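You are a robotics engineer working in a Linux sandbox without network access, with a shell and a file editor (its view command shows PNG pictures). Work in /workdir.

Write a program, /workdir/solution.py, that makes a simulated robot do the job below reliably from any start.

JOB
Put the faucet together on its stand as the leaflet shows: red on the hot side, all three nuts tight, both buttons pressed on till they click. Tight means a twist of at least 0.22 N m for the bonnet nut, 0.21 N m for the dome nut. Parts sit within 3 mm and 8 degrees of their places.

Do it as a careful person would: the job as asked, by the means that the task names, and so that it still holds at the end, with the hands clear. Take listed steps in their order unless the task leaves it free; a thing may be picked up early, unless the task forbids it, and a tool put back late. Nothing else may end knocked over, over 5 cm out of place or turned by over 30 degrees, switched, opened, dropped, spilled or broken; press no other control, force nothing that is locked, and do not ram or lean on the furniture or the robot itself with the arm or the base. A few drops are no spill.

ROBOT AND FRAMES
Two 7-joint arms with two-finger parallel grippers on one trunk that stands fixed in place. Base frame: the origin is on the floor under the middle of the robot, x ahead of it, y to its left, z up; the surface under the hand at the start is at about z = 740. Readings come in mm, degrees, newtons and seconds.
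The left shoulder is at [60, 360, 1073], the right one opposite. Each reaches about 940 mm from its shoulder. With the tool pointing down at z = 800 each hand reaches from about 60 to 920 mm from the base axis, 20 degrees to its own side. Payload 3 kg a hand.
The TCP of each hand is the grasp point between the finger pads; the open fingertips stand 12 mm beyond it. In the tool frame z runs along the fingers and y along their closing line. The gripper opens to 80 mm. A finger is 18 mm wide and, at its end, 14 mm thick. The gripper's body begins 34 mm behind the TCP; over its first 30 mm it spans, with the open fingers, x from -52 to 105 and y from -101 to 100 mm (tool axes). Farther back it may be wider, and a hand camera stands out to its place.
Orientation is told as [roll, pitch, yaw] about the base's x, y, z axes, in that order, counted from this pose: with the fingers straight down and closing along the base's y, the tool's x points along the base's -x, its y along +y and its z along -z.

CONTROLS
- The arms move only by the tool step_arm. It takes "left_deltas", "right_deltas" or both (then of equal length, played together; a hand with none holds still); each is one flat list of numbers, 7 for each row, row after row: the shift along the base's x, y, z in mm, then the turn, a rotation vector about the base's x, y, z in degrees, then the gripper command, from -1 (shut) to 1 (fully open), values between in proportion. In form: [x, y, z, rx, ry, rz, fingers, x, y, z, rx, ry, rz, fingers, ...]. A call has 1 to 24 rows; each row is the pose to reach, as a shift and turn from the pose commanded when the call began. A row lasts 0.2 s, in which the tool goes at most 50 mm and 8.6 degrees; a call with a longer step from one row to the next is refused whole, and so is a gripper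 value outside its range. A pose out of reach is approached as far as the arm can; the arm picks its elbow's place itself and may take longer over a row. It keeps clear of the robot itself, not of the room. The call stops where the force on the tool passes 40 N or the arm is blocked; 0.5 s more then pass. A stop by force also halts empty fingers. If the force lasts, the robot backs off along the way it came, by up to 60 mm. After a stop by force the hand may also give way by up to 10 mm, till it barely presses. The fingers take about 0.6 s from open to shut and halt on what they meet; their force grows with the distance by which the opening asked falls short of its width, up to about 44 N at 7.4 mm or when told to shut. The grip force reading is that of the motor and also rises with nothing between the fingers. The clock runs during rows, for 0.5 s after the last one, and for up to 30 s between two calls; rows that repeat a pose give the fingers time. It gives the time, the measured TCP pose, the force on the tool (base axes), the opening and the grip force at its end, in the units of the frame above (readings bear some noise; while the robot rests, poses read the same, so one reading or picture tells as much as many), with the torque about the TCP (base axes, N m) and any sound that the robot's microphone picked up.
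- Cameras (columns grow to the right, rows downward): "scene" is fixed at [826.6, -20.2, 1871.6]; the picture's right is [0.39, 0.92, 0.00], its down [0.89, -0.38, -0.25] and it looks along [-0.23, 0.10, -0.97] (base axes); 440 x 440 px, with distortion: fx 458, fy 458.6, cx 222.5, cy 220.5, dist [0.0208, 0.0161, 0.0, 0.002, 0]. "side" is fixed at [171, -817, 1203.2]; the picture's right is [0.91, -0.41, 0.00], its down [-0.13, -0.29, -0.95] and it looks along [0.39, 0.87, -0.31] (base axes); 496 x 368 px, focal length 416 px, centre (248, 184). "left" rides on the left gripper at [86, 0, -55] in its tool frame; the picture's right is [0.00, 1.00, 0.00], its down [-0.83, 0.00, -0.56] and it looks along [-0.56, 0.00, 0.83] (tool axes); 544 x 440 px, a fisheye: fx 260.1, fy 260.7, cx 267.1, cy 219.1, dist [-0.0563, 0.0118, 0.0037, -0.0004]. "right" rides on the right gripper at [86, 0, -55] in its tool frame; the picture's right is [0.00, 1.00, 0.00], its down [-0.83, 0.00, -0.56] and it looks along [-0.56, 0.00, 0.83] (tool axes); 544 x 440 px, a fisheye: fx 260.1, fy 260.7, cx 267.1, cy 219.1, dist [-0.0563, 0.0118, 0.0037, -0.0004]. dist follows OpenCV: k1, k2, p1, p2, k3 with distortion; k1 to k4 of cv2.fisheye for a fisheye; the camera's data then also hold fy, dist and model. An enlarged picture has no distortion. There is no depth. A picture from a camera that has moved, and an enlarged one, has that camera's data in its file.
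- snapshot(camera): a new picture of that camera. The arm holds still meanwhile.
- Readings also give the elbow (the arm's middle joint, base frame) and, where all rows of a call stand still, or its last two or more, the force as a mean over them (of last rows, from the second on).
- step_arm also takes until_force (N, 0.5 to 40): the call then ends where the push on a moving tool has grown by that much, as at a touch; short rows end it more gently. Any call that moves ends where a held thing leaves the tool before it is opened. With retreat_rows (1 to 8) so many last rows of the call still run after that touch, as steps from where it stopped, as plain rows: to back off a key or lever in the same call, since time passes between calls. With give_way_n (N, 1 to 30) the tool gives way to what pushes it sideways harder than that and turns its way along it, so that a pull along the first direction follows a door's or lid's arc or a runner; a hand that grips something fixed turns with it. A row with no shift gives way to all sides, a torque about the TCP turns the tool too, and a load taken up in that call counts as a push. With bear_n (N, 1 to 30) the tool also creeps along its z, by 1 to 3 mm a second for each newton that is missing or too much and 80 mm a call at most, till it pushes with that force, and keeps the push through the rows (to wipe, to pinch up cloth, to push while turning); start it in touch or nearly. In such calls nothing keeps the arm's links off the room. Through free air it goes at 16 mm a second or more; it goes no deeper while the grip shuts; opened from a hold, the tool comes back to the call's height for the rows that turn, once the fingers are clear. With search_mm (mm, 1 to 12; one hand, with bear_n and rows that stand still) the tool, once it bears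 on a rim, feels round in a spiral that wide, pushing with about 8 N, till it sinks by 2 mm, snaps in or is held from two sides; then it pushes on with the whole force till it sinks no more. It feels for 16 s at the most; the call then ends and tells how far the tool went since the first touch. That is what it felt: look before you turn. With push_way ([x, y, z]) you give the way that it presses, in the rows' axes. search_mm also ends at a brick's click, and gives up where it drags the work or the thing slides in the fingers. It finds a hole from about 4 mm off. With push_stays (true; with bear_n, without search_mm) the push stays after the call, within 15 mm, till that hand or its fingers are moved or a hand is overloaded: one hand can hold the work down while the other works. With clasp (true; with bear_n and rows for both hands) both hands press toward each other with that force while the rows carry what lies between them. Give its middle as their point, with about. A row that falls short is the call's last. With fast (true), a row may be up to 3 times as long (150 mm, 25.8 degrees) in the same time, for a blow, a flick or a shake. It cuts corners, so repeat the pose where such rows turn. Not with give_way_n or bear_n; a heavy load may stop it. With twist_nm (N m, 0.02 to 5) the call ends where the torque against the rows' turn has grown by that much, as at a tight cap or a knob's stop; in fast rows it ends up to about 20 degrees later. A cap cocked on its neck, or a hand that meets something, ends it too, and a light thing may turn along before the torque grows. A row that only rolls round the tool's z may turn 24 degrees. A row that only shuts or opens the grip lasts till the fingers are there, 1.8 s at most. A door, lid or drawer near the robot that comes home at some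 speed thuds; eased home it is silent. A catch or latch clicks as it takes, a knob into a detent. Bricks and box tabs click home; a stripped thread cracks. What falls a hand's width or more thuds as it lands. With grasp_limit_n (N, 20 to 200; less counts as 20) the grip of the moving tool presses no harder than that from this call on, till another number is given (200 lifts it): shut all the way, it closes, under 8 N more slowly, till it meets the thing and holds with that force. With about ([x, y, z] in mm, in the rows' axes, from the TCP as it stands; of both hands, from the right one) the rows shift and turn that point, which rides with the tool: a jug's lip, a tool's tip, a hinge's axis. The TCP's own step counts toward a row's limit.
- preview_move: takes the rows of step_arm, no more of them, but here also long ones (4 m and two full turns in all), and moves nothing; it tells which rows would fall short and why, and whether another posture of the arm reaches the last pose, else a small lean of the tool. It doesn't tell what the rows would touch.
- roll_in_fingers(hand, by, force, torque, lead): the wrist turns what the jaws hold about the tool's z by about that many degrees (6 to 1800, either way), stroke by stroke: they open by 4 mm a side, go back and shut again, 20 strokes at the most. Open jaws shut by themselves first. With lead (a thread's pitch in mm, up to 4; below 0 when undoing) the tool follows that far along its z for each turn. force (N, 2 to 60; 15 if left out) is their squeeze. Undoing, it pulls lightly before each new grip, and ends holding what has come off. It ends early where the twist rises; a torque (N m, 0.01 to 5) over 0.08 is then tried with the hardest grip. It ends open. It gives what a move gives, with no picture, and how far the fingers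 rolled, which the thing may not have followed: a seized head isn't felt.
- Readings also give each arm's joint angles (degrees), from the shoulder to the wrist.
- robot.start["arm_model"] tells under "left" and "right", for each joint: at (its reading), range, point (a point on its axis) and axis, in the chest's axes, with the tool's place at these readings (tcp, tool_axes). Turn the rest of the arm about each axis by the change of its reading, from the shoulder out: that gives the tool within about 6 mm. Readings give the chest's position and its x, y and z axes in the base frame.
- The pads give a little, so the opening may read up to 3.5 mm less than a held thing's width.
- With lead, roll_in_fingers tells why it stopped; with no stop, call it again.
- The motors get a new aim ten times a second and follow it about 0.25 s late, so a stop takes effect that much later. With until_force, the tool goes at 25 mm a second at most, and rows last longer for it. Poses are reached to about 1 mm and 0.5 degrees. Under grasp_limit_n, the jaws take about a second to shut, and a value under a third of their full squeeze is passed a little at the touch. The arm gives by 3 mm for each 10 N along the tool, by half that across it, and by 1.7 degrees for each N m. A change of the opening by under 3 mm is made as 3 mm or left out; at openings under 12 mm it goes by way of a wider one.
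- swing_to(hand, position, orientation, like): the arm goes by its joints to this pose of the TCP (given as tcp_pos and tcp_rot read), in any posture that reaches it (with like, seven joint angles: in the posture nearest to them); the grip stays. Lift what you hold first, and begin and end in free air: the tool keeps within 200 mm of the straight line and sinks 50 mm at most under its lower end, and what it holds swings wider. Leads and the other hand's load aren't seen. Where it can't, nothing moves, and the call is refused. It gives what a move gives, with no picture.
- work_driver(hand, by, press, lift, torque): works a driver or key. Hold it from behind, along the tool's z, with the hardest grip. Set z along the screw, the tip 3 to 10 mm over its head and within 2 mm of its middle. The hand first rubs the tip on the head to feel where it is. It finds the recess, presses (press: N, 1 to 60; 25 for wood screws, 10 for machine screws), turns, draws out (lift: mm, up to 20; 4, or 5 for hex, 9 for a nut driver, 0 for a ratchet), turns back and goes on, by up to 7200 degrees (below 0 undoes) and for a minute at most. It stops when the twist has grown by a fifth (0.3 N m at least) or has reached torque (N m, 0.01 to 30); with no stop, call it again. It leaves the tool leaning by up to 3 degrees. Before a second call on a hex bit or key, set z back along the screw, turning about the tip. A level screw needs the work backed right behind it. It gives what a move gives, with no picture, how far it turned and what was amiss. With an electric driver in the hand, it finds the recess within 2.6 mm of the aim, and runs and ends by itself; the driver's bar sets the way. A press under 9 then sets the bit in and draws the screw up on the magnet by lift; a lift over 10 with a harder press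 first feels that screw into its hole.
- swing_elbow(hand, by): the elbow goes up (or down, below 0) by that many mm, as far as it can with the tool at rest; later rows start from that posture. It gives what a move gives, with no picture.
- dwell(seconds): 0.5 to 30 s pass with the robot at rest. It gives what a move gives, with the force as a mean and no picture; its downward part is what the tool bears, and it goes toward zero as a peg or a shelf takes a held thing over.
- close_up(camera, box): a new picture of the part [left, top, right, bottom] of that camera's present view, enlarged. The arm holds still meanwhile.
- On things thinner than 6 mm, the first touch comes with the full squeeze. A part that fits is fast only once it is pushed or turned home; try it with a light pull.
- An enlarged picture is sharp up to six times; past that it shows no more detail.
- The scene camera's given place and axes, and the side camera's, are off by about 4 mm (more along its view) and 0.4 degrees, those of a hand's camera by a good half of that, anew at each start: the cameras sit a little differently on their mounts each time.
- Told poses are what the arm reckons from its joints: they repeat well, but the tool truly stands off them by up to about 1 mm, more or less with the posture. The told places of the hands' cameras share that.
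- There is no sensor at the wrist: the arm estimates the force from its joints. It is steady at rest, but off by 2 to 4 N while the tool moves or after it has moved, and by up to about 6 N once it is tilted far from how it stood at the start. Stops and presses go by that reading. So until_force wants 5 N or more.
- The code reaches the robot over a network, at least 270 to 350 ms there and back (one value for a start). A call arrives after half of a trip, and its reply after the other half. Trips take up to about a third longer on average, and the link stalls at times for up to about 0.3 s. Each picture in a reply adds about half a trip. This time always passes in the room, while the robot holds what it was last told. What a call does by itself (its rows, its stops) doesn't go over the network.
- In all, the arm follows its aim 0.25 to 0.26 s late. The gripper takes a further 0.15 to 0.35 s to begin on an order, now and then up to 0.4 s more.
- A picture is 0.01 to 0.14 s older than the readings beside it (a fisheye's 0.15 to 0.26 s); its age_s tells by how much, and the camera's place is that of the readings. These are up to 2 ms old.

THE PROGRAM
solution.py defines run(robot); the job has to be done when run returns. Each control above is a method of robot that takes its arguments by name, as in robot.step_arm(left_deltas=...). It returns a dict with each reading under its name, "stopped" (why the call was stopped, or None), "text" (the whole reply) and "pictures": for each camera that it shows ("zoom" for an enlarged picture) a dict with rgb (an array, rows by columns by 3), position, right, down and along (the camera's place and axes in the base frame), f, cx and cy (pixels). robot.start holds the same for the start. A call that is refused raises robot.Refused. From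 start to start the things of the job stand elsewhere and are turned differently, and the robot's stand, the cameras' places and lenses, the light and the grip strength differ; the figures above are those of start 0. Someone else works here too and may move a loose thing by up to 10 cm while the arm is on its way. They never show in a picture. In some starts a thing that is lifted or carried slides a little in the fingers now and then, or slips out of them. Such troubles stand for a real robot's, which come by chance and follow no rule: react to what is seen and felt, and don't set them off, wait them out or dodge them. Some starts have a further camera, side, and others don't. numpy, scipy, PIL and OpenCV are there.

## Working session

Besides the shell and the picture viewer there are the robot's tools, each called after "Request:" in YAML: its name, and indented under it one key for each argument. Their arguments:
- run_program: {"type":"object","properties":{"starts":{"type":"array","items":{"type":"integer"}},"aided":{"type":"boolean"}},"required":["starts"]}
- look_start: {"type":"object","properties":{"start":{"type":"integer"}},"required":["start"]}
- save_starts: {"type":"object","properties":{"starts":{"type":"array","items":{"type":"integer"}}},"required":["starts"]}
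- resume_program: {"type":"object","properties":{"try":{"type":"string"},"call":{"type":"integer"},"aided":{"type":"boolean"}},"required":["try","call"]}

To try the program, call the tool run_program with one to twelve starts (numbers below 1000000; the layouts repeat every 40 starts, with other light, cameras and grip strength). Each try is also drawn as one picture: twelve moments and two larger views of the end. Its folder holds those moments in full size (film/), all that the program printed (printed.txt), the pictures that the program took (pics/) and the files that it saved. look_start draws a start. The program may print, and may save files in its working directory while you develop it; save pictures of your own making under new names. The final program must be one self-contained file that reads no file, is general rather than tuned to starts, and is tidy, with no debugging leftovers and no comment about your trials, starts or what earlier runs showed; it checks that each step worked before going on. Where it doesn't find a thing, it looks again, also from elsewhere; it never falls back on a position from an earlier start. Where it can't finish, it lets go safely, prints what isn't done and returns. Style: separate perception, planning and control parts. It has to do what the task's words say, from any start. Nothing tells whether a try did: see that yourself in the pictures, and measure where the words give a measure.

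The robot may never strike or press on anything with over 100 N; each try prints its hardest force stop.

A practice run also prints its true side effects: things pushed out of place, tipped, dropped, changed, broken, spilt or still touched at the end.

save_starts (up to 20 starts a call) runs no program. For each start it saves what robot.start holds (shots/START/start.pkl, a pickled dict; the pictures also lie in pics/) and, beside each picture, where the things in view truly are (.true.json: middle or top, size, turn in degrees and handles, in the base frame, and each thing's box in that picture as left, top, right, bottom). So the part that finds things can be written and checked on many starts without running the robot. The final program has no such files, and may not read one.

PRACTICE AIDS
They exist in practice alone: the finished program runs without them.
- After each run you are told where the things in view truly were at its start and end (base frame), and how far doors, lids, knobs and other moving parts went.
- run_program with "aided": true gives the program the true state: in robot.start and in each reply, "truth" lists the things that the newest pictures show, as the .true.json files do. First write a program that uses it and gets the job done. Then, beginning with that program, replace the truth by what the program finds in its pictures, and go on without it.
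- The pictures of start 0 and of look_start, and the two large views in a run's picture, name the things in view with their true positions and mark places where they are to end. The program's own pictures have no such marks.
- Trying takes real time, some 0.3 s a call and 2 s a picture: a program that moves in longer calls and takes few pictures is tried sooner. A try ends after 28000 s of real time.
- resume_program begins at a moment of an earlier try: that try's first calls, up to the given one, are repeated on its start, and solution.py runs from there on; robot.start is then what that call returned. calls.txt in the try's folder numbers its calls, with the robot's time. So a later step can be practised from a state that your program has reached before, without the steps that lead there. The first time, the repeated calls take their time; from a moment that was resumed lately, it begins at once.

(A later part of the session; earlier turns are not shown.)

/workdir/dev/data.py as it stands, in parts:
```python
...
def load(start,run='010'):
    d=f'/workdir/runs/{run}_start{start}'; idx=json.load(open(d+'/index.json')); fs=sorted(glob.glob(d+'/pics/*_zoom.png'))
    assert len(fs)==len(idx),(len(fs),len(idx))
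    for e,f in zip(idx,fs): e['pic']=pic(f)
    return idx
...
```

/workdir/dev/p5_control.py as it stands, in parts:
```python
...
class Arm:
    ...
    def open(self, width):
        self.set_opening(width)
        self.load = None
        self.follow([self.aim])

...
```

```bash
cd /workdir/dev; cat p5_control.py; cat harness.py build.py xfull.py summ.sh
```

```text
# ========================================================================= control

MOST_ROWS = 24
GIVE_PER_TORQUE = 1.7       # degrees for each N m


class Trouble(Exception):
    """Something didn't go as it should."""


class Link:
    """The robot, with its newest readings."""

    def __init__(self, robot):
        self.robot, self.readings = robot, dict(robot.start)
        self.clicks = 0         # how many it has heard

    def call(self, name, **arguments):
        try:
            reply = getattr(self.robot, name)(**arguments)
        except self.robot.Refused as refusal:
            raise Trouble(f'{name} was refused: {refusal}') from refusal
        self.readings.update(reply)
        self.clicks += any(line.startswith('heard') and ('snap' in line or 'click' in line)
                           for line in reply['text'].splitlines())
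        return reply


class Arm:
    """One arm with its gripper and its camera."""

    def __init__(self, link, side):
        self.link, self.side = link, side
        self.outward = 1 if side == 'left' else -1
        self.reach, self.camera = Reach(link.readings, side), Camera()
        self.aim = self.pose            # the pose last asked for
        self.commanded = self.pose      # the pose that the robot counts its rows from
        self.fingers = 1.0              # the gripper's command
        self.load, self.width = None, 0.0       # the thing in the fingers, in the tool frame, and its width there
        picture = link.readings['pictures'][side]
        self.lens = {key: picture[key] for key in ('f', 'cx', 'cy', 'dist')}
        self.picture_size = np.array(picture['rgb'].shape[1::-1])
        self.eye = inverse(self.pose) @ pose_of_picture(picture)

    def reading(self, name):
        return np.array(self.link.readings[f'{self.side}_{name}'])

    @property
    def pose(self):
        angles = Rotation.from_euler('xyz', self.reading('tcp_rot'), degrees=True)
        return frame(self.reading('tcp_pos'), angles.as_matrix() @ TOOL_DOWN)

    @property
    def opening(self):
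        return float(self.reading('opening'))

    @property
    def hand(self):
        return Thing(gripper(self.opening), self.pose)

    @property
    def held(self):
        return Thing(self.load.shape, self.pose @ self.load.pose)

    def rows(self, poses):
        origin = self.commanded
        return [float(number) for pose in poses for number in
                (*(pose - origin)[:3, 3], *rotvec_of(pose[:3, :3] @ origin[:3, :3].T), self.fingers)]

    def follow(self, poses, **options):
        """Go through the poses, a row each; tells why the arm stopped, if it did."""
        for first in range(0, len(poses), MOST_ROWS - 4):
            part = poses[first:first + MOST_ROWS - 4]
            reply = self.link.call('step_arm', **{f'{self.side}_deltas': self.rows(part)}, **options)
            self.aim = self.commanded = self.pose if reply['stopped'] else part[-1]
            if reply['stopped']:
                return reply['stopped']
        return None

    def move(self, *goals, step=45.0):
        """Go straight to each goal in turn, through free air."""
        poses = [self.aim]
        for goal in goals:
            poses += self.reach.route(poses[-1], goal, step)
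        for way in (poses[1:], poses[-1:]):
            stopped = self.follow(way)
            if stopped:
                raise Trouble(f'the {self.side} arm was stopped: {stopped}')
            if self.settle():
                return
        self.aim = self.pose
        raise Trouble(f'the {self.side} arm fell short of a pose')

    def settle(self):
        """In free air: allow for how far the arm stands off its aim; tells whether that is little."""
        shift, twist = (self.pose - self.aim)[:3, 3], rotvec_of(self.pose[:3, :3] @ self.aim[:3, :3].T)
        arrived = np.linalg.norm(shift) < 2.5 and np.linalg.norm(twist) < 2
        share = 0.6 if arrived else 1.0
        arrived or log('  off', shift, twist)
        self.commanded = frame(self.aim[:3, 3] + share * shift, turn(share * twist) @ self.aim[:3, :3])
        return arrived

    def travel(self, goal, step=45.0):
        """Go up, over everything on the table, and down to a goal."""
        height = max(travel_height(self.aim, self.load), travel_height(goal, self.load))
        way = [at_height(self.aim, height)] * bool(self.aim[2, 3] < height) + \
              [at_height(goal, height)] * bool(goal[2, 3] < height)
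        self.move(*way, goal, step=step)

    def park(self):
        rest = tool_pose((380, 520 * self.outward, 1060))
        if np.linalg.norm(self.aim - rest) > 10:
            self.travel(rest)

    def feel(self, shift, force=8.0, step=2.0):
        """Move by a shift till something is touched; tells whether something was."""
        start = self.aim
        stopped = self.follow(self.reach.route(start, shifted(start, shift), step), until_force=force)
        if stopped and 'line' in stopped:
            way = unit(shift)
            self.aim = self.commanded = shifted(start, way * (way @ (self.pose - start)[:3, 3]))
        return bool(stopped)

    def drive(self, tool, force):
        """Push the tool straight down to a pose, as far as a force takes it; tells how far it fell short."""
        rest = self.reading('force')[2]
        for _ in range(int((self.pose - tool)[2, 3] / 8) + 8):
            miss, spare = (tool - self.pose)[:3, 3], force - (self.reading('force')[2] - rest)
            if miss[2] > -0.5 or spare < 1:
                break
            depth = max(miss[2], -10 if spare > 5 else -0.4 * spare)
            lead = (self.aim - tool)[:2, 3]
            aside = np.clip(lead + np.clip(0.7 * miss[:2], -0.8, 0.8), -1.8, 1.8) - lead
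            if self.feel(np.append(aside, depth), max(5.0, spare), 1.5):
                break
        log('    drive', (self.pose - tool)[:3, 3], self.reading('force'))
        self.relax()
        return (self.pose - tool)[2, 3]

    def relax(self):
        """Stop pushing."""
        if np.linalg.norm((self.pose - self.aim)[:3, 3]) > 1:
            self.follow([frame(self.pose[:3, 3], self.aim[:3, :3])])

    def twist(self):
        """How hard a turn about the tool's z is resisted: by the torque, and by how far the arm gives."""
        lag = rotvec_of(self.pose[:3, :3].T @ self.aim[:3, :3])[2]
        return (-self.reading('wrist_torque') @ self.pose[:3, 2] + lag / GIVE_PER_TORQUE) / 2

    def set_opening(self, width):
        """The fingers go to this opening during the next move."""
        self.fingers = float(np.clip(width / 40 - 1, -1, 1))

    def open(self, width):
        self.set_opening(width)
        self.load = None
        self.follow([self.aim])

    def shut(self, force=200.0):
        self.set_opening(0)
        self.follow([self.aim], grasp_limit_n=force)

    def grip(self, thing, width):
        """Shut the fingers on a thing."""
        self.shut()
        self.width = width
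        if not self.holds():
            raise Trouble(f'the fingers missed the {thing.shape.name}')

    def holds(self):
        return self.fingers == -1 and self.width - 4.5 < self.opening < self.width + 2.5

    def rise(self):
        """Go straight up to where the hand is clear of everything."""
        self.relax()
        height = travel_height(self.aim, self.load)
        if self.aim[2, 3] < height:
            self.move(at_height(self.aim, height), step=20)

    def close_up(self, box):
        box = np.clip(np.rint(box), 0, np.tile(self.picture_size, 2)).astype(int)
        reply = self.link.call('close_up', camera=self.side, box=box.tolist())
        return View(reply['pictures']['zoom'], self.camera, self.hand)

    def look(self, point, span):
        """A view of what lies within a span of a point."""
        ray = carry(inverse(self.pose @ self.eye), point)
        angle = np.arctan2(np.hypot(*ray[:2]), ray[2])
        bent = angle * (1 + np.dot(self.lens['dist'], angle ** np.array([2, 4, 6, 8])))
        centre = np.array([self.lens['cx'], self.lens['cy']]) + self.lens['f'] * bent * unit(ray[:2])
        half = self.lens['f'] * np.clip(np.arctan2(span, np.linalg.norm(ray)), 0.15, 0.7)
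        centre = np.clip(centre, half, self.picture_size - half)
        return self.close_up([*(centre - half), *(centre + half)])



# ---- dev harness
import pickle, io, base64, zlib, time
from PIL import Image
np.set_printoptions(precision=2, suppress=True, linewidth=200)
SHAPES = {s.name: s for s in [STAND, ROD, HOLDER, RACK, LEAFLET, *LOOSE_PARTS]}
class Counted:
    def __init__(s, robot, n=0): s.r, s.n, s.start, s.Refused, s.last = robot, n, robot.start, robot.Refused, robot.start
    def __getattr__(s, k):
        def f(**a):
            s.n += 1; r = getattr(s.r, k)(**a); s.last = r
            with open('replies.txt', 'a') as fh:
                h = 'left' if 'left_deltas' in a or a.get('camera') == 'left' else 'right'; d = a.get(h + '_deltas', [])
                fh.write('%d %s %s rows%d %s %s -> %s %s F%s o%s %s\n' % (s.n, k, h[0], len(d) // 7, np.round(d[-7:], 1).tolist(), {x: np.round(y, 1).tolist() for x, y in a.items() if 'deltas' not in x and x != 'camera'}, r.get(h + '_tcp_pos'), r.get(h + '_tcp_rot'), r.get(h + '_force'), r.get(h + '_opening'), extra(r) if k != 'close_up' else ''))
                if k == 'close_up': fh.write('   truth %s\n' % [(t['name'], t['centre'], t['tilt']) for t in r.get('truth', []) if np.linalg.norm(np.subtract(t['centre'], r['pictures']['zoom']['position'])) < 200])
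            if 'sound' in r.get('text', '').lower() or 'click' in r.get('text', '') or 'thud' in r.get('text', ''): print('   [%d] heard:' % s.n, extra(r))
            return r
        return f
def extra(r):
    return ' | '.join(l[:260] for l in r['text'].split('\n') if not l.startswith(('clock', 'left_', 'right_', 'chest', 'left joints', 'right joints')))
ROBOT = None; SHOWN = [0]
def fmt(a):
    if isinstance(a, Thing): return '%s@%s y%.1f t%.1f s%.2f' % (a.shape.name, a.position.round(1), heading(a.pose[:, 0]), tilt_of(a.pose), a.score)
    if isinstance(a, (float, np.floating)): return '%.2f' % a
    return str(a)
def log(*a, show=None):
    print('[%d]' % ROBOT.n, *map(fmt, a))
    if show:
        view, things = show[:2]; im = view.rgb.astype(np.uint8).copy()
        for t in things:
            for u in Trace(view, t, show[2] if len(show) > 2 else ()).pixels: cv2.circle(im, tuple((u * 16).astype(int).tolist()), 12, (255, 0, 255), -1, cv2.LINE_AA, 4)
        Image.fromarray(im).save('v%03d.jpg' % ROBOT.n, quality=88)
class P(pickle.Pickler):
    def persistent_id(s, o):
        if isinstance(o, Shape): return o.name
        if isinstance(o, Link): return 'link'
        if isinstance(o, type) and o.__module__ == Link.__module__: return 'class ' + o.__name__
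class U(pickle.Unpickler):
    def persistent_load(s, k): return s.link if k == 'link' else globals()[k[6:]] if k.startswith('class ') else SHAPES[k]
def save(job, name, **more):
    with open('ck_%s_%d.pkl' % (name, ROBOT.n), 'wb') as f: P(f).dump((ROBOT.n, {k: v for k, v in job.__dict__.items() if k != 'views'}, more))
    print('[%d] checkpoint %s' % (ROBOT.n, name))
def begin(robot):
    global ROBOT
    ROBOT = Counted(robot)
    if not CHECKPOINT: return Job(ROBOT), {}
    u = U(io.BytesIO(base64.b64decode(CHECKPOINT))); u.link = Link(ROBOT); n, d, more = u.load()
    ROBOT.n = n; job = Job.__new__(Job); job.__dict__.update(d)
    job.planner = Planner(job.scene, {a.side: a.reach for a in job.arms})
    for a in job.arms: a.__dict__.setdefault('commanded', a.aim); a.__dict__.setdefault('width', 0)
    job.__dict__.setdefault('surveys', 1)
    return job, more
def state(arm, tag=''):
    r = ROBOT.last
    print('[%d]' % ROBOT.n, tag, 'F', arm.reading('force'), 'T', arm.reading('wrist_torque'), 'o', arm.opening, extra(r).replace("the force on the tool changed by as much as was asked; the commanded pose now lies on the row's line, as far along as the tool got", 'F'))
def side(job, name=None, half=70, up=35):
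    p = SIDE; c = job.scene.stand['right'][:3, 3] + Z * up; q = carry(inverse(pose_of_picture(p)), c); u = np.array([p['cx'], p['cy']]) + p['f'] * q[:2] / q[2]; h = p['f'] * half / q[2]
    r = ROBOT.close_up(camera='side', box=[int(x) for x in (*(u - h), *(u + h))]); Image.fromarray(r['pictures']['zoom']['rgb']).save('s%03d.jpg' % ROBOT.n, quality=88)
    print('[%d] side' % ROBOT.n, [(t['name'], t['centre'], t['yaw'], t['tilt'], t['foot_top_z']) for t in r.get('truth', []) if (name is None or name in t['name']) and np.hypot(t['centre'][0] - c[0], t['centre'][1] - c[1]) < 70])
SIDE = dict(position=np.array([171, -817, 1203.2]), right=np.array([0.91, -0.41, 0.00]), down=np.array([-0.13, -0.29, -0.95]), along=np.array([0.39, 0.87, -0.31]), f=416, cx=248, cy=184)
def rel(job, arm, t=''):
    r = inverse(job.scene.stand[arm.side]) @ (arm.held.pose if arm.load else arm.pose)
    state(arm, '%s h %s y%.1f' % (t, r[:3, 3], heading(r[:, 0])))
def go(job, arm, d, r=(0, 0, 0), **kw):
    arm.link.call('step_arm', **{arm.side + '_deltas': [float(v) for k in (.33, .66, 1, 1, 1) for v in (*(k * np.array(d)), *(k * np.array(r)), arm.fingers)]}, **kw); rel(job, arm, str(d))
    arm.aim = arm.commanded = frame(arm.commanded[:3, 3] + d, turn(np.array(r, float)) @ arm.commanded[:3, :3])
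    if ROBOT.last['stopped']: arm.aim = arm.commanded = arm.pose

def fetch(job, step):
    arm = job.fetch(step); goal = job.hover(arm, step); job.align(arm, goal, step.entry + 1.5); return arm, goal
def leave(job, arm, step):
    arm.open(GRIPS[step.shape][1] + 7); side(job, step.shape.name.split()[-1]); arm.move(shifted(arm.aim, Z * 70)); job.scene.built.append(step.part)
def near(arm, name, r=12):
    return [(t['centre'][2], t['yaw']) for t in ROBOT.last.get('truth', []) if name in t['name'] and np.hypot(*(t['centre'] - arm.pose[:3, 3])[:2]) < r]
TRUE = {'gasket': 'deck gasket', 'spout': 'faucet spout', 'handle': 'faucet handle', 'red button': 'red index button', 'blue button': 'blue index button'}
def error(th):
    c = [t for t in ROBOT.last.get('truth', []) if t['name'] == TRUE.get(th.shape.name, th.shape.name)]
    if not c: return ''
    lo, hi = th.shape.skin.min(0), th.shape.skin.max(0); m = carry(th.pose, (lo + hi) / 2); t = min(c, key=lambda t: np.linalg.norm(m - t['centre'])); d = m - t['centre']
    return '%s %s tilt %s' % ('ERR' if np.linalg.norm(d) > 3 and th.shape is not SPOUT else 'err', d.round(1), t['tilt'])
def check(job, step):
    if not job.scene.stand: return ''
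    if step is None: return extra(ROBOT.last)[:300]
    return error(Thing(step.shape, job.scene.stand['right'] @ step.part.pose))
def resume(job):
    done = len(job.scene.built)
    try:
        for step in STEPS[done:]:
            job.attempt(job.carry_out, step); done += 1; save(job, 'step%d' % done)
    except Trouble as trouble: print('Giving up', trouble)
    job.attempt(job.withdraw); print('done', done)
import glob,sys,base64
d='/workdir/dev/'
src=''.join(open(f).read().rstrip()+'\n\n\n' for f in sorted(glob.glob(d+'p[0-9]_*.py')))
ck=''
if len(sys.argv)>2:
    f=glob.glob('/workdir/runs/%s_*/ck_%s_*.pkl'%(sys.argv[2],sys.argv[3]))[0]; print(f)
    ck=base64.b64encode(open(f,'rb').read()).decode()
open('/workdir/solution.py','w').write(src+open(d+'harness.py').read()+'CHECKPOINT=%r\n'%ck+open(d+sys.argv[1]).read())
def run(robot):
    job, m = begin(robot)
    if CHECKPOINT: return resume(job)
    undone = job.assemble()
    try: job.attempt(job.withdraw)
    except Trouble: pass
    print(' ' * 4000); print('UNDONE', [s.title for s in undone], 'clock', ROBOT.last['clock'])
#!/bin/bash
for d in /workdir/runs/$1_*; do echo "== $d"; grep -a "Trouble:\|Giving\|tight\|set down\|sank.*\[.*[12]\.[24]\|UNDONE\|heard\|off \|survey\|Error\|in hand.*ERR" $d/printed.txt | grep -av "heard: snap" | cut -c1-${2:-130} | uniq | head -${3:-25}; done
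```

```bash
cd /workdir/dev; cat p6_job.py
```

```text
# ============================================================================= job

MOST_TRIES = 8
HOME = 2.3                  # a part that is no farther than this from its place is home
THREAD_PITCH = 1.5
TIGHT, TWIST_NOISE = 0.22, 0.07
SEARCH = [0 * X] + [turn(Z * angle) @ X * radius for radius in (1.2, 2.4) for angle in (0, 180, 90, 270)]


def is_tight(twists):
    """Whether a nut's twist has been above what it needs, beyond the readings' noise.

    Once the nut stands, the fingers ratchet over its flats: it is the peaks that count.
    """
    free = min(np.median(twists), 0.1)
    return any(np.mean(sorted(twists[-last:])[-peaks:]) - free > TIGHT + spare * TWIST_NOISE
               for last, peaks, spare in ((3, 2, 2.2), (12, 3, 1.3), (40, 8, 0.7)) if peaks < len(twists))


class Job:
    def __init__(self, robot):
        self.link = Link(robot)
        self.arms = [Arm(self.link, side) for side in ('left', 'right')]
        self.scene, self.surveys, self.clicks_before = Scene(), 0, 0
        self.planner = Planner(self.scene, {arm.side: arm.reach for arm in self.arms})

    def arm(self, side):
        return self.arms[side == 'right']

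    def other(self, arm):
        return self.arms[arm is self.arms[0]]

    # ---- looking

    def sweep(self, arm):
        """Views from above of the arm's half of the table."""
        self.other(arm).park()
        views = []
        ahead, aside = ((0, 0), (-50, 70), (20, -70))[self.surveys % 3]
        for x, y, lean in ((500, 430, 12), (740, 430, 0), (720, 140, 0), (500, 140, 12)):
            arm.travel(tool_pose((x + ahead, (y + aside) * arm.outward, 1060), lean=lean))
            views.append(arm.look(carry(arm.pose, (38, 0, 125)), 102))
        arm.camera.table_colour = np.median([view.rgb[::4, ::4] for view in views], axis=(0, 1, 2))
        return views

    def calibrate(self, arm, guess):
        """Learn where the stand is for this hand, and how its camera sits, from six views."""
        self.other(arm).park()
        views = []
        for x, y, z, yaw in ((-50, 0, 190, 0), (40, 0, 130, 0), (0, -20, 130, 90), (0, 50, 190, 90),
                             (-40, 0, 130, 175), (20, 20, 190, 175)):
            pose = tool_pose(guess.position + (x, y * arm.outward, z), -yaw * arm.outward)
            if arm.reach.cost(pose) < np.inf:
                arm.travel(pose)
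                views.append(arm.look(guess.position, 125))
        slid = [slide_onto_edges(about_middle(guess, turn(Z * yaw)), views, grid(X, Y, 8, 1)) for yaw in range(-4, 5, 2)]
        stand = fit(max(slid, key=lambda thing: thing.score), views, [5, 5, 0, 0, 0, 3], reach=6, camera=arm.camera)
        log('calibrated', arm.side, stand, len(views))
        if stand.score < 0.45:
            raise Trouble('the stand was not seen clearly')
        self.scene.stand[arm.side] = stand.pose

    def survey(self):
        views = [view for arm in self.arms for view in self.sweep(arm)]
        self.surveys += 1
        if len(self.scene.stand) < 2:
            guesses = Mosaic(views).candidates(STAND, 1)
            if not guesses:
                raise Trouble('the stand was not found')
            for arm in self.arms[::-1]:
                self.calibrate(arm, guesses[0])
        self.scene.loose = []
        self.scene.take_stock('right', Mosaic(views))
        log('survey; missing', [shape.name for shape in self.scene.missing()], len(self.scene.furniture))

    def locate(self, arm, thing, views):
        """Refit a lying part to close views."""
        others = self.scene.around(arm.side, thing)
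        if thing.shape is ROD:
            found = fit(thing, views, [1.5, 1.5, 0, 2, 2, 0], others, reach=4)
        else:
            found = max(refit(thing, views, others), settle(variants(thing), views, others, 4),
                        key=lambda fitted: fitted.score)
        0 and log('  locate', found, 'moved', found.position - thing.position)
        if found.score < 0.3:
            raise Trouble(f'the {thing.shape.name} is not where it was')
        thing.pose = found.pose

    def measure_load(self, arm):
        """Refit the part in the fingers: as it was gripped or slid straight down, unless it has clearly moved more."""
        held = arm.held
        if not arm.holds():
            raise Trouble(f'the {held.shape.name} has slipped out')
        views = [arm.look(carry(arm.pose, Z * 15), 45) if held.shape is SPOUT else arm.look(held.middle, held.shape.span)]
        if held.shape is ROD:
            views.append(arm.look(held.position, 20))
        others = self.scene.around(arm.side, held)
        found = fit(held, views, [0.1, 0.5, 1.5, 0, 0, 0], others, pivot=arm.pose)
        free = fit(found, views, [1.5, 0.3, 1.5, 0.5 + (held.shape is ROD), 4, 0.5], others, pivot=arm.pose)
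        log('  in hand', found, 'shift', (inverse(arm.pose) @ found.pose - arm.load.pose)[:3, 3], 'free', free.score, error(found), show=(views[-1], [free], others))
        if free.score > found.score + 0.15 or held.shape.leans or held.shape is ROD:
            found = free
        arm.load = Thing(held.shape, inverse(arm.pose) @ found.pose, found.score)

    # ---- taking and setting down

    def close_on(self, arm, thing, grasp):
        """Grip a thing, which the fingers centre between them."""
        arm.grip(thing, grasp.width)
        load = inverse(arm.pose) @ thing.pose
        load[1, 3] -= carry(load, grasp.pose[:3, 3])[1] if thing.shape.leans else load[1, 3]
        arm.load = Thing(thing.shape, load)
        log('  gripped', arm.opening, arm.reading('gripper_force'))
        self.measure_load(arm)

    def pick(self, errand):
        """Take a part from where it lies; gives the arm that holds it."""
        arm, thing, grasp = self.arm(errand.side), errand.thing, errand.grasp
        planned, tool = thing.pose, thing.pose @ grasp.pose
        log('pick', thing, arm.side, 'yaw %.0f lean %.0f cost' % (heading(-tool[:3, 0]), 180 - tilt_of(tool)), errand.cost)

        def sight(views):
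            views = [*views, arm.look(thing.middle, thing.shape.span)]
            self.locate(arm, thing, views)
            now = thing.pose @ grasp.pose if thing.shape.leans else shifted(tool, (thing.pose - planned)[:3, 3])
            if apart(now, tool) > 5 or np.linalg.norm(rotvec_of(now[:3, :3] @ tool[:3, :3].T)) > 10:
                raise Trouble(f'the {thing.shape.name} has moved')
            return views, now

        self.other(arm).park()
        arm.set_opening(grasp.opening)
        arm.travel(at_height(tool, travel_height(tool)))
        self.scene.review(arm.side, arm.look(thing.middle, 130))
        if thing not in self.scene.loose:
            raise Trouble(f'the {thing.shape.name} is not where it was')
        views, aim = sight([])
        drop = max(thing.skin[:, 2].max() - lowest_point(aim, grasp.opening), 0) + 6
        arm.move(shifted(aim, Z * (drop + 15)), shifted(aim, Z * drop))
        views, aim = sight(views)
        arm.move(shifted(aim, Z * drop))
        if arm.feel(-Z * drop, 12, 4) and arm.pose[2, 3] > aim[2, 3] + 2.5:
            raise Trouble(f'the fingers met something beside the {thing.shape.name}')
        if not thing.shape.leans:
            sight(views)
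        self.scene.loose.remove(thing)
        self.close_on(arm, thing, grasp)
        way_out = self.planner.way_out(arm.side, thing)
        if way_out.any():
            arm.move(shifted(arm.aim, Z * 2), shifted(arm.aim, Z * 2 + way_out), step=8)
        arm.move(shifted(arm.aim, Z * 30), step=15)
        if thing.shape is ROD:      # its tip shows only once it is out of the holder
            arm.rise()
            self.measure_load(arm)
        return arm

    def set_down(self, arm):
        """Put the held part on a free spot of the table."""
        self.measure_load(arm)
        width = arm.opening + 2
        cost, pose = self.planner.resting_place(arm.side, arm.held, Grasp(inverse(arm.load.pose), width))
        if cost == np.inf:
            raise Trouble(f'there is no room for the {arm.load.shape.name}')
        log('set down at', pose[:3, 3])
        arm.travel(shifted(pose, Z * 60) @ inverse(arm.load.pose))
        self.measure_load(arm)
        tool = pose @ inverse(arm.load.pose)
        arm.move(shifted(tool, Z * 8), step=20)
        arm.drive(shifted(tool, -Z * 3), 6)
        self.scene.loose.append(Thing(arm.load.shape, pose))
        arm.open(width + 10)
        arm.move(shifted(arm.aim, Z * 60), step=20)

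    def hand_over(self, giver):
        """Pass the spout, held by its tube, to the other hand, which takes it by the hub; gives that arm."""
        taker, grasp = self.other(giver), plain_grasps(SPOUT)[0]
        self.measure_load(giver)
        cost, pose = self.planner.meeting(giver.side, Grasp(inverse(giver.load.pose), giver.opening))
        if cost == np.inf:
            raise Trouble('the hands can not meet')
        giver.travel(pose @ inverse(giver.load.pose))
        self.measure_load(giver)
        spout, views = giver.held, []
        taker.set_opening(grasp.opening)
        for distance in (90, 35):
            taker.travel(spout.pose @ grasp.pose @ frame(-Z * distance))
            views.append(taker.look(carry(spout.pose, (-20, 0, 30)), 70))
            spout = fit(spout, views, [2, 2, 2, 2, 2, 2], [giver.hand], 4)
            log('  offered', spout, (inverse(giver.held.pose) @ spout.pose)[:3, 3], show=(views[-1], [spout], [giver.hand]))
        if spout.score < 0.3:
            raise Trouble('the spout was not seen in the other hand')
        tool = spout.pose @ grasp.pose
        taker.move(tool @ frame(-Z * 30), tool, step=10)
        taker.grip(spout, grasp.width)
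        giver.open(giver.opening + 14)
        giver.move(giver.aim @ frame(-Z * 70), step=20)
        self.close_on(taker, spout, grasp)
        giver.park()
        return taker

    def fetch(self, step):
        """Take a step's part so that it can be put in its place; gives the arm that holds it."""
        if step.shape not in [thing.shape for thing in self.scene.loose]:
            self.survey()
        for _ in range(6):
            shut_in = self.planner.shut_in() if step.shape is SPOUT else []
            errand = self.planner.shifting(shut_in)
            if errand is None:
                errand = self.planner.fetching(step)
                if errand:
                    arm = self.pick(errand)
                    return self.hand_over(arm) if step.shape is SPOUT else arm
                errand = self.planner.shifting([thing for thing in self.scene.loose if thing.shape is step.shape])
            if errand is None:
                break
            self.set_down(self.pick(errand))
        raise Trouble(f'no hand can take the {step.shape.name}')

    # ---- putting on

    def height(self, arm):
        """Of the held part's foot over the deck."""
        return arm.held.position[2] - self.scene.stand[arm.side][2, 3]

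    def tool_for(self, arm, goal, height):
        """The tool's pose that holds the part over its goal, with its foot at a height over the deck."""
        return at_height(goal, self.scene.stand[arm.side][2, 3] + height) @ inverse(arm.load.pose)

    def align(self, arm, goal, height):
        tool = self.tool_for(arm, goal, height)
        for _ in range(5):
            arm.move(shifted(tool, Z * 4), tool, step=4)
            if apart(arm.held.pose, goal) < 0.35:
                break
        log('  aligned', _, (arm.pose - tool)[:3, 3], rotvec_of((inverse(goal) @ arm.held.pose)[:3, :3]))

    def sink(self, arm, goal, height, force):
        """Push the held part down to a height, as far as a force takes it; tells the height that it got to."""
        return height + arm.drive(self.tool_for(arm, goal, height), force)

    def hover(self, arm, step):
        """Carry the held part over its place and check it there; gives its goal."""
        cost, goal = self.planner.goal(arm.side, step, Grasp(inverse(arm.load.pose), arm.opening))
        if cost == np.inf:
            raise Trouble(f'the {step.shape.name} is held so that it can not be put on')
        tool = self.tool_for(arm, goal, step.entry + 10)
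        if apart(arm.aim, tool) < 10:
            arm.move(at_height(arm.aim, tool[2, 3]), tool, step=15)
        else:
            arm.travel(tool)
        self.measure_load(arm)
        return goal

    def put_on(self, arm, step):
        """Lower the held part into its place, feeling round for the way in, and let go of it there."""
        for offset in SEARCH:
            goal = shifted(self.hover(arm, step), offset)
            self.align(arm, goal, step.entry + 1.5)
            depth = max(step.caught - 3, step.release)
            height = self.sink(arm, goal, depth, LIGHT_PUSH)
            if step.caught < height < step.entry - 4:
                height = self.sink(arm, goal, depth, 2 * LIGHT_PUSH)
            log('  sank to', height, offset)
            if height < step.caught:
                break
        else:
            raise Trouble(f'{step.title} does not go in')
        height = self.sink(arm, goal, step.release, step.force)
        log('  released at', height, 'clicks', self.link.clicks)
        self.scene.built.append(step.part)
        arm.open(arm.opening + 9)
        arm.rise()
        return height

    def press(self, step, height, force):
        """Press with the fingertips on a part whose foot is below a height; tells how far it is from home."""
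        cost, *plan = self.planner.pressing(step)
        if cost == np.inf:
            raise Trouble(f'there is no room to press {step.title}')
        arm, tool = self.arm(plan[0]), plan[1]
        self.other(arm).park()
        arm.set_opening(step.straddle)
        arm.travel(shifted(tool, Z * 75))
        arm.move(shifted(tool, Z * (height - step.place[2] + 8)), step=15)
        proud = arm.drive(shifted(tool, -Z * 4), force) - 4
        arm.rise()
        log('  pressed', step.title, arm.side, proud, 'clicks', self.link.clicks, check(self, step))
        return proud

    def screw(self, step, proud):
        """Turn a nut down from so far above its place, a quarter turn at a time, till it is tight."""
        cost, *plan = self.planner.screwing(step)
        if cost == np.inf:
            raise Trouble(f'there is no room to turn {step.title}')
        arm, home = self.arm(plan[0]), plan[1]
        width, twists, thread = GRIPS[step.shape][1], [], proud * 360 / THREAD_PITCH

        def at(turned, angle):
            left = max(thread - turned - angle, 0) * THREAD_PITCH / 360
            return shifted(home, Z * left) @ frame(rotation=turn(Z * (angle - 45)))

        self.other(arm).park()
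        arm.set_opening(width + 9)
        arm.travel(shifted(at(0, 45), Z * 50))
        if arm.feel(-Z * 50, 12, 4):
            raise Trouble(f'the fingers met something beside {step.title}')
        for turned in range(0, int(thread) + 630, 90):
            arm.follow([at(turned, angle) for angle in ((67.5, 45) if turned else ()) + (22.5, 0)], fast=True)
            arm.settle()
            arm.grip(step.part, width)
            stride = 7.5 if turned > thread - 330 else 90
            for angle in np.arange(stride, 91, stride):
                arm.follow([at(turned, angle - back) for back in np.arange(stride - 7.5, -1, -7.5)])
                twists.append(arm.twist())
                if is_tight(twists):
                    break
            arm.open(width + 9)
            if is_tight(twists):
                log('  tight', turned + angle, 'of', thread, np.array(twists[-12:]), np.median(twists), np.std(twists[:-4]))
                arm.move(at(turned, 45))
                arm.rise()
                return
        log('  twists', np.array(twists))
        raise Trouble(f'{step.title} does not get tight')

    # ---- the whole job

    def carry_out(self, step):
        """Do a step, or what is left of it, and check it."""
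        height = step.entry
        if len(self.scene.built) == STEPS.index(step):
            self.clicks_before = self.link.clicks
            height = self.put_on(self.fetch(step), step)
        if step.shape is ROD:       # it stands loose, and was felt to go all the way in
            return
        unclicked = step.clicks and self.link.clicks == self.clicks_before
        proud = self.press(step, height, FIRM_PUSH if step.shape is GASKET or unclicked else LIGHT_PUSH)
        if step.screwed and -HOME < proud < step.caught - step.place[2] + 1:
            self.screw(step, proud)
            proud = self.press(step, height, LIGHT_PUSH)
        for _ in range(3):
            if proud > HOME / 2:
                proud = self.press(step, height, FIRM_PUSH)
        if abs(proud) > HOME:
            self.scene.built.pop()
            if proud > 0:
                self.scene.loose.append(Thing(step.shape, shifted(self.scene.stand['right'] @ step.part.pose, Z * proud)))
            raise Trouble(f'{step.title} is not home')
        if step.clicks and self.link.clicks == self.clicks_before:
            raise Trouble(f'{step.title} has not clicked')

    def free_hands(self):
        """Set down what the hands hold and take them up into free air."""
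        for arm in self.arms:
            if arm.load is not None and not arm.holds():
                arm.load = None
            if arm.load is None and arm.opening < 75:
                arm.open(arm.opening + 5)
            arm.rise()
        for arm in self.arms:
            if arm.load is not None:
                self.set_down(arm)

    def attempt(self, action, *arguments):
        """Try an action till it works, freeing the hands and looking for lost parts after each trouble."""
        for tries in range(MOST_TRIES):
            try:
                if tries:
                    self.free_hands()
                    if self.scene.stand and self.scene.missing():
                        self.survey()
                return action(*arguments)
            except Trouble as trouble:
                print(f'Trouble: {trouble}.')
                log('TROUBLE', check(self, None))
        raise Trouble(f'{MOST_TRIES} tries were not enough')

    def assemble(self):
        """Tells which steps are left undone."""
        done = 0
        try:
            self.attempt(self.survey)
            for step in STEPS:
                self.attempt(self.carry_out, step)
                done += 1
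                save(self, 'step%d' % done)
        except Trouble as trouble:
            print(f'Giving up: {trouble}.')
        return STEPS[done:]

    def withdraw(self):
        self.free_hands()
        for arm in self.arms:
            arm.park()


def run(robot):
    job = Job(robot)
    undone = job.assemble()
    try:
        job.attempt(job.withdraw)
    except Trouble:
        print('The hands are not clear.')
    print('Not done: ' + ', '.join(step.title for step in undone) if undone else 'The faucet is put together.')
```

```bash
cd /workdir; nproc; free -g | head -2; ls runs | tail -12; cat dev/x40.py; grep -an "joint 1" runs/042_start*/replies.txt | cut -c1-600 | head -5; tail -12 runs/042_start1/printed.txt | cut -c1-250;  tail -12 runs/042_start2/printed.txt | cut -c1-250
```

```text
2
               total        used        free      shared  buff/cache   available
Mem:               3           0           3           0           0           3
040_start7
040_start8
040_start9
041_start4
041_start5
041_start6
041_start7
041_start8
041_start9
042_start1
042_start2
042_start3
import os, json
def run(robot):
    job, m = begin(robot); job.survey(); print(os.getcwd())
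    mode = int(abs(job.scene.stand['right'][1, 3]) // 45)   # 0: start 3, 1: start 1, 2: start 2
    rng = np.random.default_rng(mode); spots = [(x, y) for x in (380, 470) for y in np.arange(-480, 481, 120)]
    for k, thing in enumerate([t for t in job.scene.loose if t.shape not in (ROD, GASKET, SPOUT)] + [t for t in job.scene.loose if t.shape in (ROD, GASKET)]):
        try:
            opts = [(g[0].cost, s, g[0]) for s in ('left', 'right') for g in [job.planner.grasps(s, thing, carrying_grasps(thing))[0]] if g]
            if not opts: continue
            c, s, g = min(opts, key=lambda o: o[0]); arm = job.pick(Errand(c, s, thing, g))
            taken = np.array([t.middle[:2] for t in job.scene.loose] + [[0, 0]])
            spot = max([p for p in spots if p[1] * arm.outward > -130], key=lambda p: min(80, np.linalg.norm(taken - p, axis=1).min()) + rng.random()); spots.remove(spot)
            if mode == 0:
                goal = tool_pose((*spot, 0)); goal = at_height(goal, travel_height(goal, arm.load)); arm.travel(shifted(goal, X * 100))
                arm.set_opening(arm.opening + 10); arm.load = None; arm.follow(arm.reach.route(arm.aim, shifted(goal, -X * 40), 35))
            else:
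                goal = tool_pose((*spot, 0), rng.uniform(-20, 20) + 90 * -arm.outward * 0, [0, 0, 0][mode]) @ frame(rotation=turn(X * arm.outward * rng.uniform(60, 88)))
                goal = at_height(goal, 860); arm.travel(goal); arm.open(arm.opening + 25)
            arm.rise(); arm.travel(tool_pose((spot[0] + 20, spot[1], 920)))
            arm.look(np.array([*spot, 745.]), 130); log('dropped', thing.shape.name, [(t['centre'], t['tilt']) for t in ROBOT.last['truth'] if t['name'] == TRUE.get(thing.shape.name, thing.shape.name)], spot)
        except Trouble as e:
            print('Trouble', e)
            for a in job.arms: a.load = None; a.open(70); a.rise()
    data = []
    def rec(arm, v, tag): data.append(dict(side=arm.side, tag=tag, rgb=v.rgb.astype(np.uint8), told=v.told, f=v.focal, c=v.centre, hand=v.hand.pose, opening=arm.opening, truth=ROBOT.last['truth']))
    for arm in job.arms:
        look = arm.look
        arm.look = lambda p, s, arm=arm, look=look: (lambda v: (rec(arm, v, 'survey'), v)[1])(look(p, s))
        job.sweep(arm); del arm.look
    T = {(t['name'], tuple(t['centre'])): t for d in data for t in d['truth']}
    for t in sorted(T.values(), key=lambda t: t['centre'][1]):
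        if t['tilt'] > 5 and 'spout' not in t['name'] and t['centre'][2] > 700:
            arm = job.arms[t['centre'][1] < 0]; job.other(arm).park(); p = np.array(t['centre']); arm.set_opening(60)
            try:
                for z in (910, 830):
                    arm.travel(tool_pose((p[0], p[1], z))); rec(arm, arm.look(p, 45 if 'seat' in t['name'] or 'button' in t['name'] or 'nut' in t['name'] else 60), t['name'])
            except Trouble as e: print(e)
    pickle.dump(dict(data=data, truth=list(T.values()), stand=job.scene.stand, furniture=[(t.shape.name, t.pose) for t in job.scene.furniture], mount={a.side: a.camera.mount for a in job.arms}, table={a.side: a.camera.table_colour for a in job.arms}), open('drops.pkl', 'wb'))
    print(' ' * 4000); print('end')
runs/042_start3/replies.txt:383:276 step_arm l rows17 [-165.9, -400.3, 109.7, -0.3, -0.5, 98.6, -1.0] {} -> [594.3, -61.5, 909.4] [0.1, 0.0, -14.5] F[0.9, 0.7, -1.5] o54.5 left hand out of reach, approached as far as the arm can: row 15 (row 15: joint 1 at its end (1 is at the shoulder); short by 29.0 mm and 7.0 degrees)
[262] dropped blue button [] (470, np.int64(-480))
[262] pick gasket@[665.3 253.8 758. ] y-32.8 t1.2 s0.75 left yaw -123 lean 1 cost 1.25
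[271]   gripped 54.30 41.9
[272]   in hand gasket@[666.2 254.  758.4] y-32.8 t1.2 s0.80 shift [-0.05 -0.01  0.11] free 0.83 
[279] dropped gasket [] (380, np.int64(480))
[279] pick lift rod@[ 800.4 -267.8  752. ] y27.6 t0.0 s0.00 right yaw 58 lean 0 cost 1.18
[289]   gripped 14.00 41.6
[291]   in hand lift rod@[ 802.  -266.2  752.4] y27.6 t2.4 s0.43 shift [-0.   -0.13 -0.4 ] free 0.69 
[295]   in hand lift rod@[ 796.2 -271.6  897.6] y28.2 t1.9 s0.60 shift [-0.01 -0.15  0.13] free 0.84 
[300] dropped lift rod [] (380, np.int64(0))
                                                                                                                                                                                                                                                          
end
[288]   gripped 54.40 41.1
[289]   in hand gasket@[658.6 230.4 758.3] y-12.7 t0.3 s0.89 shift [-0.03  0.1  -0.06] free 0.89 
   [293] heard: heard: thud
[296] dropped gasket [] (470, np.int64(120))
[296] pick lift rod@[ 805.9 -291.4  752. ] y0.1 t0.0 s0.00 right yaw 45 lean 0 cost 1.36
[306]   gripped 13.90 40.8
[308]   in hand lift rod@[ 809.1 -288.1  751.5] y0.1 t2.8 s0.47 shift [-0.01 -0.98  0.47] free 0.67 
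[312]   in hand lift rod@[ 802.5 -292.6  898. ] y0.7 t1.4 s0.62 shift [-0.   -0.51  0.17] free 0.80 
   [314] heard: heard: thud
[317] dropped lift rod [] (470, np.int64(-120))
                                                                                                                                                                                                                                                          
end
```

```bash
cd /workdir; sed -n 380,392p runs/042_start3/replies.txt | cut -c1-420; tail -5 runs/042_start3/printed.txt | cut -c1-300; ls runs/042_start3; grep -a "^27[4-8]" runs/042_start3/calls.txt | cut -c1-300
```

```text
274 close_up l rows0 [] {'box': [83, 76, 447, 440]} -> None None FNone oNone 
   truth []
275 step_arm l rows2 [0.0, 0.0, 30.0, 0.0, 0.0, 0.0, -1.0] {} -> [735.8, 280.3, 800.4] [-0.2, 0.6, -98.6] F[0.4, 0.1, -4.0] o54.5 
276 step_arm l rows17 [-165.9, -400.3, 109.7, -0.3, -0.5, 98.6, -1.0] {} -> [594.3, -61.5, 909.4] [0.1, 0.0, -14.5] F[0.9, 0.7, -1.5] o54.5 left hand out of reach, approached as far as the arm can: row 15 (row 15: joint 1 at its end (1 is at the shoulder); short by 29.0 mm and 7.0 degrees)
  File "solution.py", line 1271, in follow
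    reply = self.link.call('step_arm', **{f'{self.side}_deltas': self.rows(part)}, **options)
  File "solution.py", line 1219, in call
    raise Trouble(f'{name} was refused: {refusal}') from refusal
<run_path>.Trouble: step_arm was refused: row 1 steps farther than a row can; nothing moved
calls.txt
film
film.png
pics
printed.txt
replies.txt
solution.py
v054.jpg
v070.jpg
v085.jpg
v100.jpg
v116.jpg
v131.jpg
v146.jpg
v162.jpg
v178.jpg
v194.jpg
v209.jpg
v226.jpg
v242.jpg
v259.jpg
v274.jpg
274 436.5 s close_up
275 437.9 s step_arm
276 441.9 s step_arm
```

```bash
cd /workdir/dev; cat lib.py off.py viz.py mkscenes.py t16.py smoke.py | cut -c1-260; python - <<'E'
import pickle,glob
f=sorted(glob.glob('/workdir/shots/*/start.pkl'))[0]
s=pickle.load(open(f,'rb'))
import numpy as np
np.set_printoptions(precision=3,suppress=True,linewidth=200)
for k,v in s['arm_model']['left'].items(): print(k,np.array(v).tolist())
E
```

```text
import glob,os
_d=os.path.dirname(os.path.abspath(__file__))
for _f in sorted(glob.glob(_d+'/p[0-9]_*.py')): exec(compile(open(_f).read(),_f,'exec'))
from viz import *
import lib,pickle,glob,data
np.set_printoptions(precision=2,suppress=True,linewidth=200)
SHAPES={s.name:s for s in [STAND,ROD,HOLDER,RACK,LEAFLET,*LOOSE_PARTS]}
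class U(pickle.Unpickler):
    def persistent_load(s,k): return None if k=='link' else getattr(lib,k[6:]) if k.startswith('class ') else SHAPES[k]
def ck(run,name):
    n,d,more=U(open(glob.glob('/workdir/runs/%s*/ck_%s_*.pkl'%(run,name))[0],'rb')).load()
    job=Job.__new__(Job); job.__dict__.update(d); job.planner=Planner(job.scene,{a.side:a.reach for a in job.arms}); return job,more
lib.log=lambda *a,**k: print(*a)
def mkscene(s):
    st,fu,lo=pickle.load(open('/workdir/dev/scenes.pkl','rb'))[s]; S=Scene(); S.stand={'left':st,'right':st}; S.furniture=[Thing(SHAPES[n],p) for n,p in fu]; S.loose=[Thing(SHAPES[n],p) for n,p in lo]
    return S,Planner(S,{a.side:a.reach for a in ck('031','cartridges')[0].arms})
def plot(S,mark=(),size=640,more=()):
    im=np.full((size,size,3),255,np.uint8); k=size/1000
    pts=[(t.skin,(255,0,0) if t in mark else (0,0,255) if t in more else None) for t in [*S.things('right'),*more]]
    for sk,c in pts:
        for p in sk[np.argsort(sk[:,2])]:
            g=int(np.clip(200-(p[2]-740)*1.6,0,200)); cv2.circle(im,(int((500-p[1])*k),int((1200-p[0])*k)),1,c or (g,g,g),-1)
    return im
from lib import *
from PIL import Image
def overlay(view,things,screens=(),crop=None,size=None,gamma=1):
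    im=(255*(view.rgb/255)**(1/gamma)).astype(np.uint8)
    pts=[Trace(view,t,screens).pixels for t in things]
    allp=np.vstack(pts) if pts and sum(map(len,pts)) else np.array([[0,0],[543,543.]])
    if crop is None: x0,y0,w=0,0,im.shape[1]
    else:
        c=(allp.min(0)+allp.max(0))/2; w=(allp.max(0)-allp.min(0)).max()*crop; x0,y0=c-w/2
    size=size or int(w); k=size/w
    im=cv2.warpAffine(im,np.array([[k,0,-x0*k],[0,k,-y0*k]],float),(size,size),flags=cv2.INTER_CUBIC)
    for P in pts:
        for u in P: cv2.circle(im,tuple((((u-[x0,y0])*k)*16).astype(int).tolist()),10,(255,0,255),-1,cv2.LINE_AA,4)
    return im
def sheet(ims,cols,out='/tmp/m1.png'):
    h,w=ims[0].shape[:2]; rows=(len(ims)+cols-1)//cols; M=np.zeros((rows*h,cols*w,3),np.uint8)
    for k,im in enumerate(ims): M[k//cols*h:k//cols*h+h,k%cols*w:k%cols*w+w]=cv2.resize(im,(w,h))
    Image.fromarray(M).save(out)
def ortho(view,pose,half,size=600,z=0,gamma=1.3,step=10):
    t=np.linspace(-half,half,size); xx,yy=np.meshgrid(t,-t)
    P=carry(pose,np.stack([xx,yy,xx*0+z],-1)); im=sample(view.rgb,view.project(P)[0]); im=(255*(im/255)**(1/gamma)).astype(np.uint8)
    for g in np.arange(-200,201,step):
        if abs(g)<half:
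            for h in np.arange(-200,201,step):
                u=int(round((g+half)/(2*half)*(size-1))); v=int(round((half-h)/(2*half)*(size-1)))
                cv2.circle(im,(u,v),2 if g==0 or h==0 else 1,(255,0,255),-1)
    return im
from off import *
import sys
out={}
for s in data.STARTS:
    idx,T,st=data.scene(s); V=[e['view'] for e in idx if e['tag']=='survey']
    S=Scene(); S.stand={'left':st.pose,'right':st.pose}; S.take_stock('right',Mosaic(V))
    out[s]=(st.pose,[(t.shape.name,t.pose) for t in S.furniture],[(t.shape.name,t.pose) for t in S.loose])
    print(s,len(S.furniture),len(S.loose),flush=True)
job,_=ck('012','survey'); S=job.scene
out[0]=(S.stand['right'],[(t.shape.name,t.pose) for t in S.furniture],[(t.shape.name,t.pose) for t in S.loose])
pickle.dump(out,open('scenes.pkl','wb'))
from off import *
import time,sys
job,_=ck('031','cartridges')
SC=pickle.load(open('scenes.pkl','rb'))
def desc(e):
    tool=e.thing.pose@e.grasp.pose
    return '%s %s c%.1f y%.0f l%.0f'%(e.thing.shape.name,e.side[0],e.cost,heading(-tool[:3,0]),180-tilt_of(tool))
for s in map(int,sys.argv[1:]):
    st,fu,lo=SC[s]; S=Scene(); S.stand={'left':st,'right':st}; S.furniture=[Thing(SHAPES[n],p) for n,p in fu]; S.loose=[Thing(SHAPES[n],p) for n,p in lo]
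    P=Planner(S,{a.side:a.reach for a in job.arms}); out=[]; t0=time.time()
    for step in STEPS:
        ok=False
        for _ in range(5):
            e=P.shifting(P.shut_in() if step.shape is SPOUT else [])
            if e is None:
                e=P.fetching(step)
                if e: ok=True; break
                e=P.shifting([x for x in S.loose if x.shape is step.shape])
            if e is None: break
            c,pose=P.resting_place(e.side,e.thing,e.grasp); out.append('shift(%s ->%s)'%(desc(e),pose[:2,3].round())); e.thing.pose=pose
        if not ok:
            out.append('FAIL '+step.title); S.loose.remove(next(x for x in S.loose if x.shape is step.shape))
        else:
            S.loose.remove(e.thing)
            if e.cost>8: out.append('hard(%s)'%desc(e))
        S.built.append(step.part)
        if P.pressing(step)[0]>8 or step.screwed and P.screwing(step)[0]>9: out.append('nopress(%s)'%step.title)
    print(s,st[:2,3].round(),'%.0fs'%(time.time()-t0),'; '.join(out),flush=True)
import runpy,pickle,glob,os,numpy as np
os.chdir('/tmp'); g=runpy.run_path('/workdir/solution.py')
st=pickle.load(open(glob.glob('/workdir/shots/*/start.pkl')[0],'rb'))
class R:
    start=st; Refused=KeyError
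    def close_up(s,**a): return dict(text='x',pictures={'zoom':st['pictures']['left']},truth=[dict(name='a',centre=[1,2,3],tilt=0)])
    def step_arm(s,**a): return dict(st,text='x',stopped=None)
c=g['Counted'](R()); c.close_up(camera='left',box=[1,2,3,4]); c.step_arm(left_deltas=[0.]*7,until_force=5.); print(open('replies.txt').read())
at [5.41, -28.2, 6.7, 144.71, 3.52, 63.48, 9.84]
range [[-164.0, 164.0], [-99.0, 99.0], [-164.0, 164.0], [6.0, 174.0], [-164.0, 164.0], [-33.0, 179.0], [-209.0, 119.0]]
point [[60.0, 360.0, 0.0], [60.0, 360.0, 0.0], [-88.7, 374.1, 278.5], [-17.7, 357.7, 317.2], [356.2, 288.4, 218.7], [356.2, 288.4, 218.7], [442.7, 273.6, 111.6]]
axis [[0.0, 0.0, -1.0], [0.0943, 0.9955, 0.0], [0.4705, -0.0445, -0.8813], [0.1959, 0.9791, 0.0551], [-0.8811, 0.1511, 0.4481], [0.1691, 0.9856, 0.0002], [0.0017, -0.0005, 1.0]]
slides [False, False, False, False, False, False, False]
tcp [442.5, 273.6, 11.6]
tool_axes [[-1.0, -0.0019, 0.0017], [-0.0019, 1.0, 0.0005], [-0.0017, 0.0005, -1.0]]
```

```bash
cd /workdir; grep -an -B3 -A3 "missed the deck" runs/042_start2/printed.txt | cut -c1-220; n=$(grep -a -B1 "missed the deck" runs/042_start2/printed.txt | head -1 | sed 's/^\[\([0-9]*\)\].*/\1/'); awk -v n=$n '$1+0>=n && $1+0<=n+12 {p=1} $1+0>n+12{p=0} p' runs/042_start2/replies.txt | cut -c1-260; ls runs/042_start2/pics | wc -l;  ls runs/042_start2/pics | head -12
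```

```text
32-   [149] heard: heard: thud
33-[152] dropped red cartridge [] (380, np.int64(480))
34-[152] pick deck plate@[452.8 115.2 742.3] y-15.1 t0.3 s0.74 left yaw -105 lean 0 cost 0.80
35:Trouble the fingers missed the deck plate
36-[163] pick valve seat@[630.9  61.1 740. ] y0.0 t0.0 s0.70 left yaw -75 lean 0 cost 0.96
37-[172]   gripped 17.00 41.4
38-[173]   in hand valve seat@[631.1  61.4 739.9] y-0.0 t0.0 s0.65 shift [ 0.03 -0.16 -0.3 ] free 0.65 
152 close_up l rows0 [] {'box': [138, 7, 399, 267]} -> None None FNone oNone 
   truth []
153 step_arm l rows14 [56.3, -365.6, -10.2, 0.3, 0.1, -105.1, 0.7] {} -> [456.1, 114.3, 909.9] [0.0, 0.3, -105.3] F[0.4, -0.7, 1.3] o66.9 
154 close_up l rows0 [] {'box': [133, 31, 401, 300]} -> None None FNone oNone 
   truth []
155 close_up l rows0 [] {'box': [162, 61, 372, 270]} -> None None FNone oNone 
   truth []
156 step_arm l rows4 [0.7, 0.6, -136.1, -0.5, -0.4, -0.1, 0.7] {} -> [456.5, 114.0, 773.6] [0.5, 0.0, -105.3] F[0.7, -1.2, 1.1] o66.9 
157 close_up l rows0 [] {'box': [84, 76, 448, 440]} -> None None FNone oNone 
   truth []
158 step_arm l rows1 [0.2, 0.5, 0.1, -0.1, 0.2, 0.0, 0.7] {} -> [456.5, 115.3, 773.7] [0.5, 0.0, -105.3] F[1.0, -1.5, 1.1] o66.9 
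159 step_arm l rows5 [0.2, -0.3, -18.7, -0.1, 0.1, 0.0, 0.7] {'until_force': 12} -> [457.5, 114.6, 755.1] [0.5, 0.0, -105.3] F[0.2, -1.9, 1.5] o66.9 
160 step_arm l rows1 [0.0, 0.0, 0.0, 0.0, 0.0, 0.0, -1.0] {'grasp_limit_n': 200.0} -> [457.4, 114.5, 755.1] [0.2, -0.1, -105.3] F[0.7, -2.2, 0.9] o0.0 
161 step_arm l rows1 [0.0, 0.0, 0.0, 0.0, 0.0, 0.0, 0.8] {} -> [457.4, 114.5, 755.1] [0.2, -0.1, -105.3] F[0.7, -2.3, 0.9] o69.6 
162 step_arm l rows8 [0.0, 0.0, 155.2, 0.0, 0.0, 0.0, 0.8] {} -> [457.3, 114.6, 910.3] [0.2, -0.1, -105.3] F[1.1, -1.8, 1.5] o69.6 
163 step_arm r rows1 [0.3, 0.4, 0.2, -0.2, 0.1, -0.0, 0.8] {} -> [380.0, -520.5, 1059.7] [-0.2, -0.2, 0.0] F[1.0, 0.2, -1.4] o69.9 
164 step_arm l rows6 [173.8, -53.6, -0.3, 0.1, 0.3, 30.3, -0.2] {} -> [631.1, 61.2, 909.9] [0.0, -0.3, -75.0] F[-0.7, -1.1, 1.7] o31.7 
254
000_left.json
000_left.png
000_right.json
000_right.png
000_scene.json
000_scene.png
000_side.json
000_side.png
004_zoom.json
004_zoom.png
006_zoom.json
006_zoom.png
```

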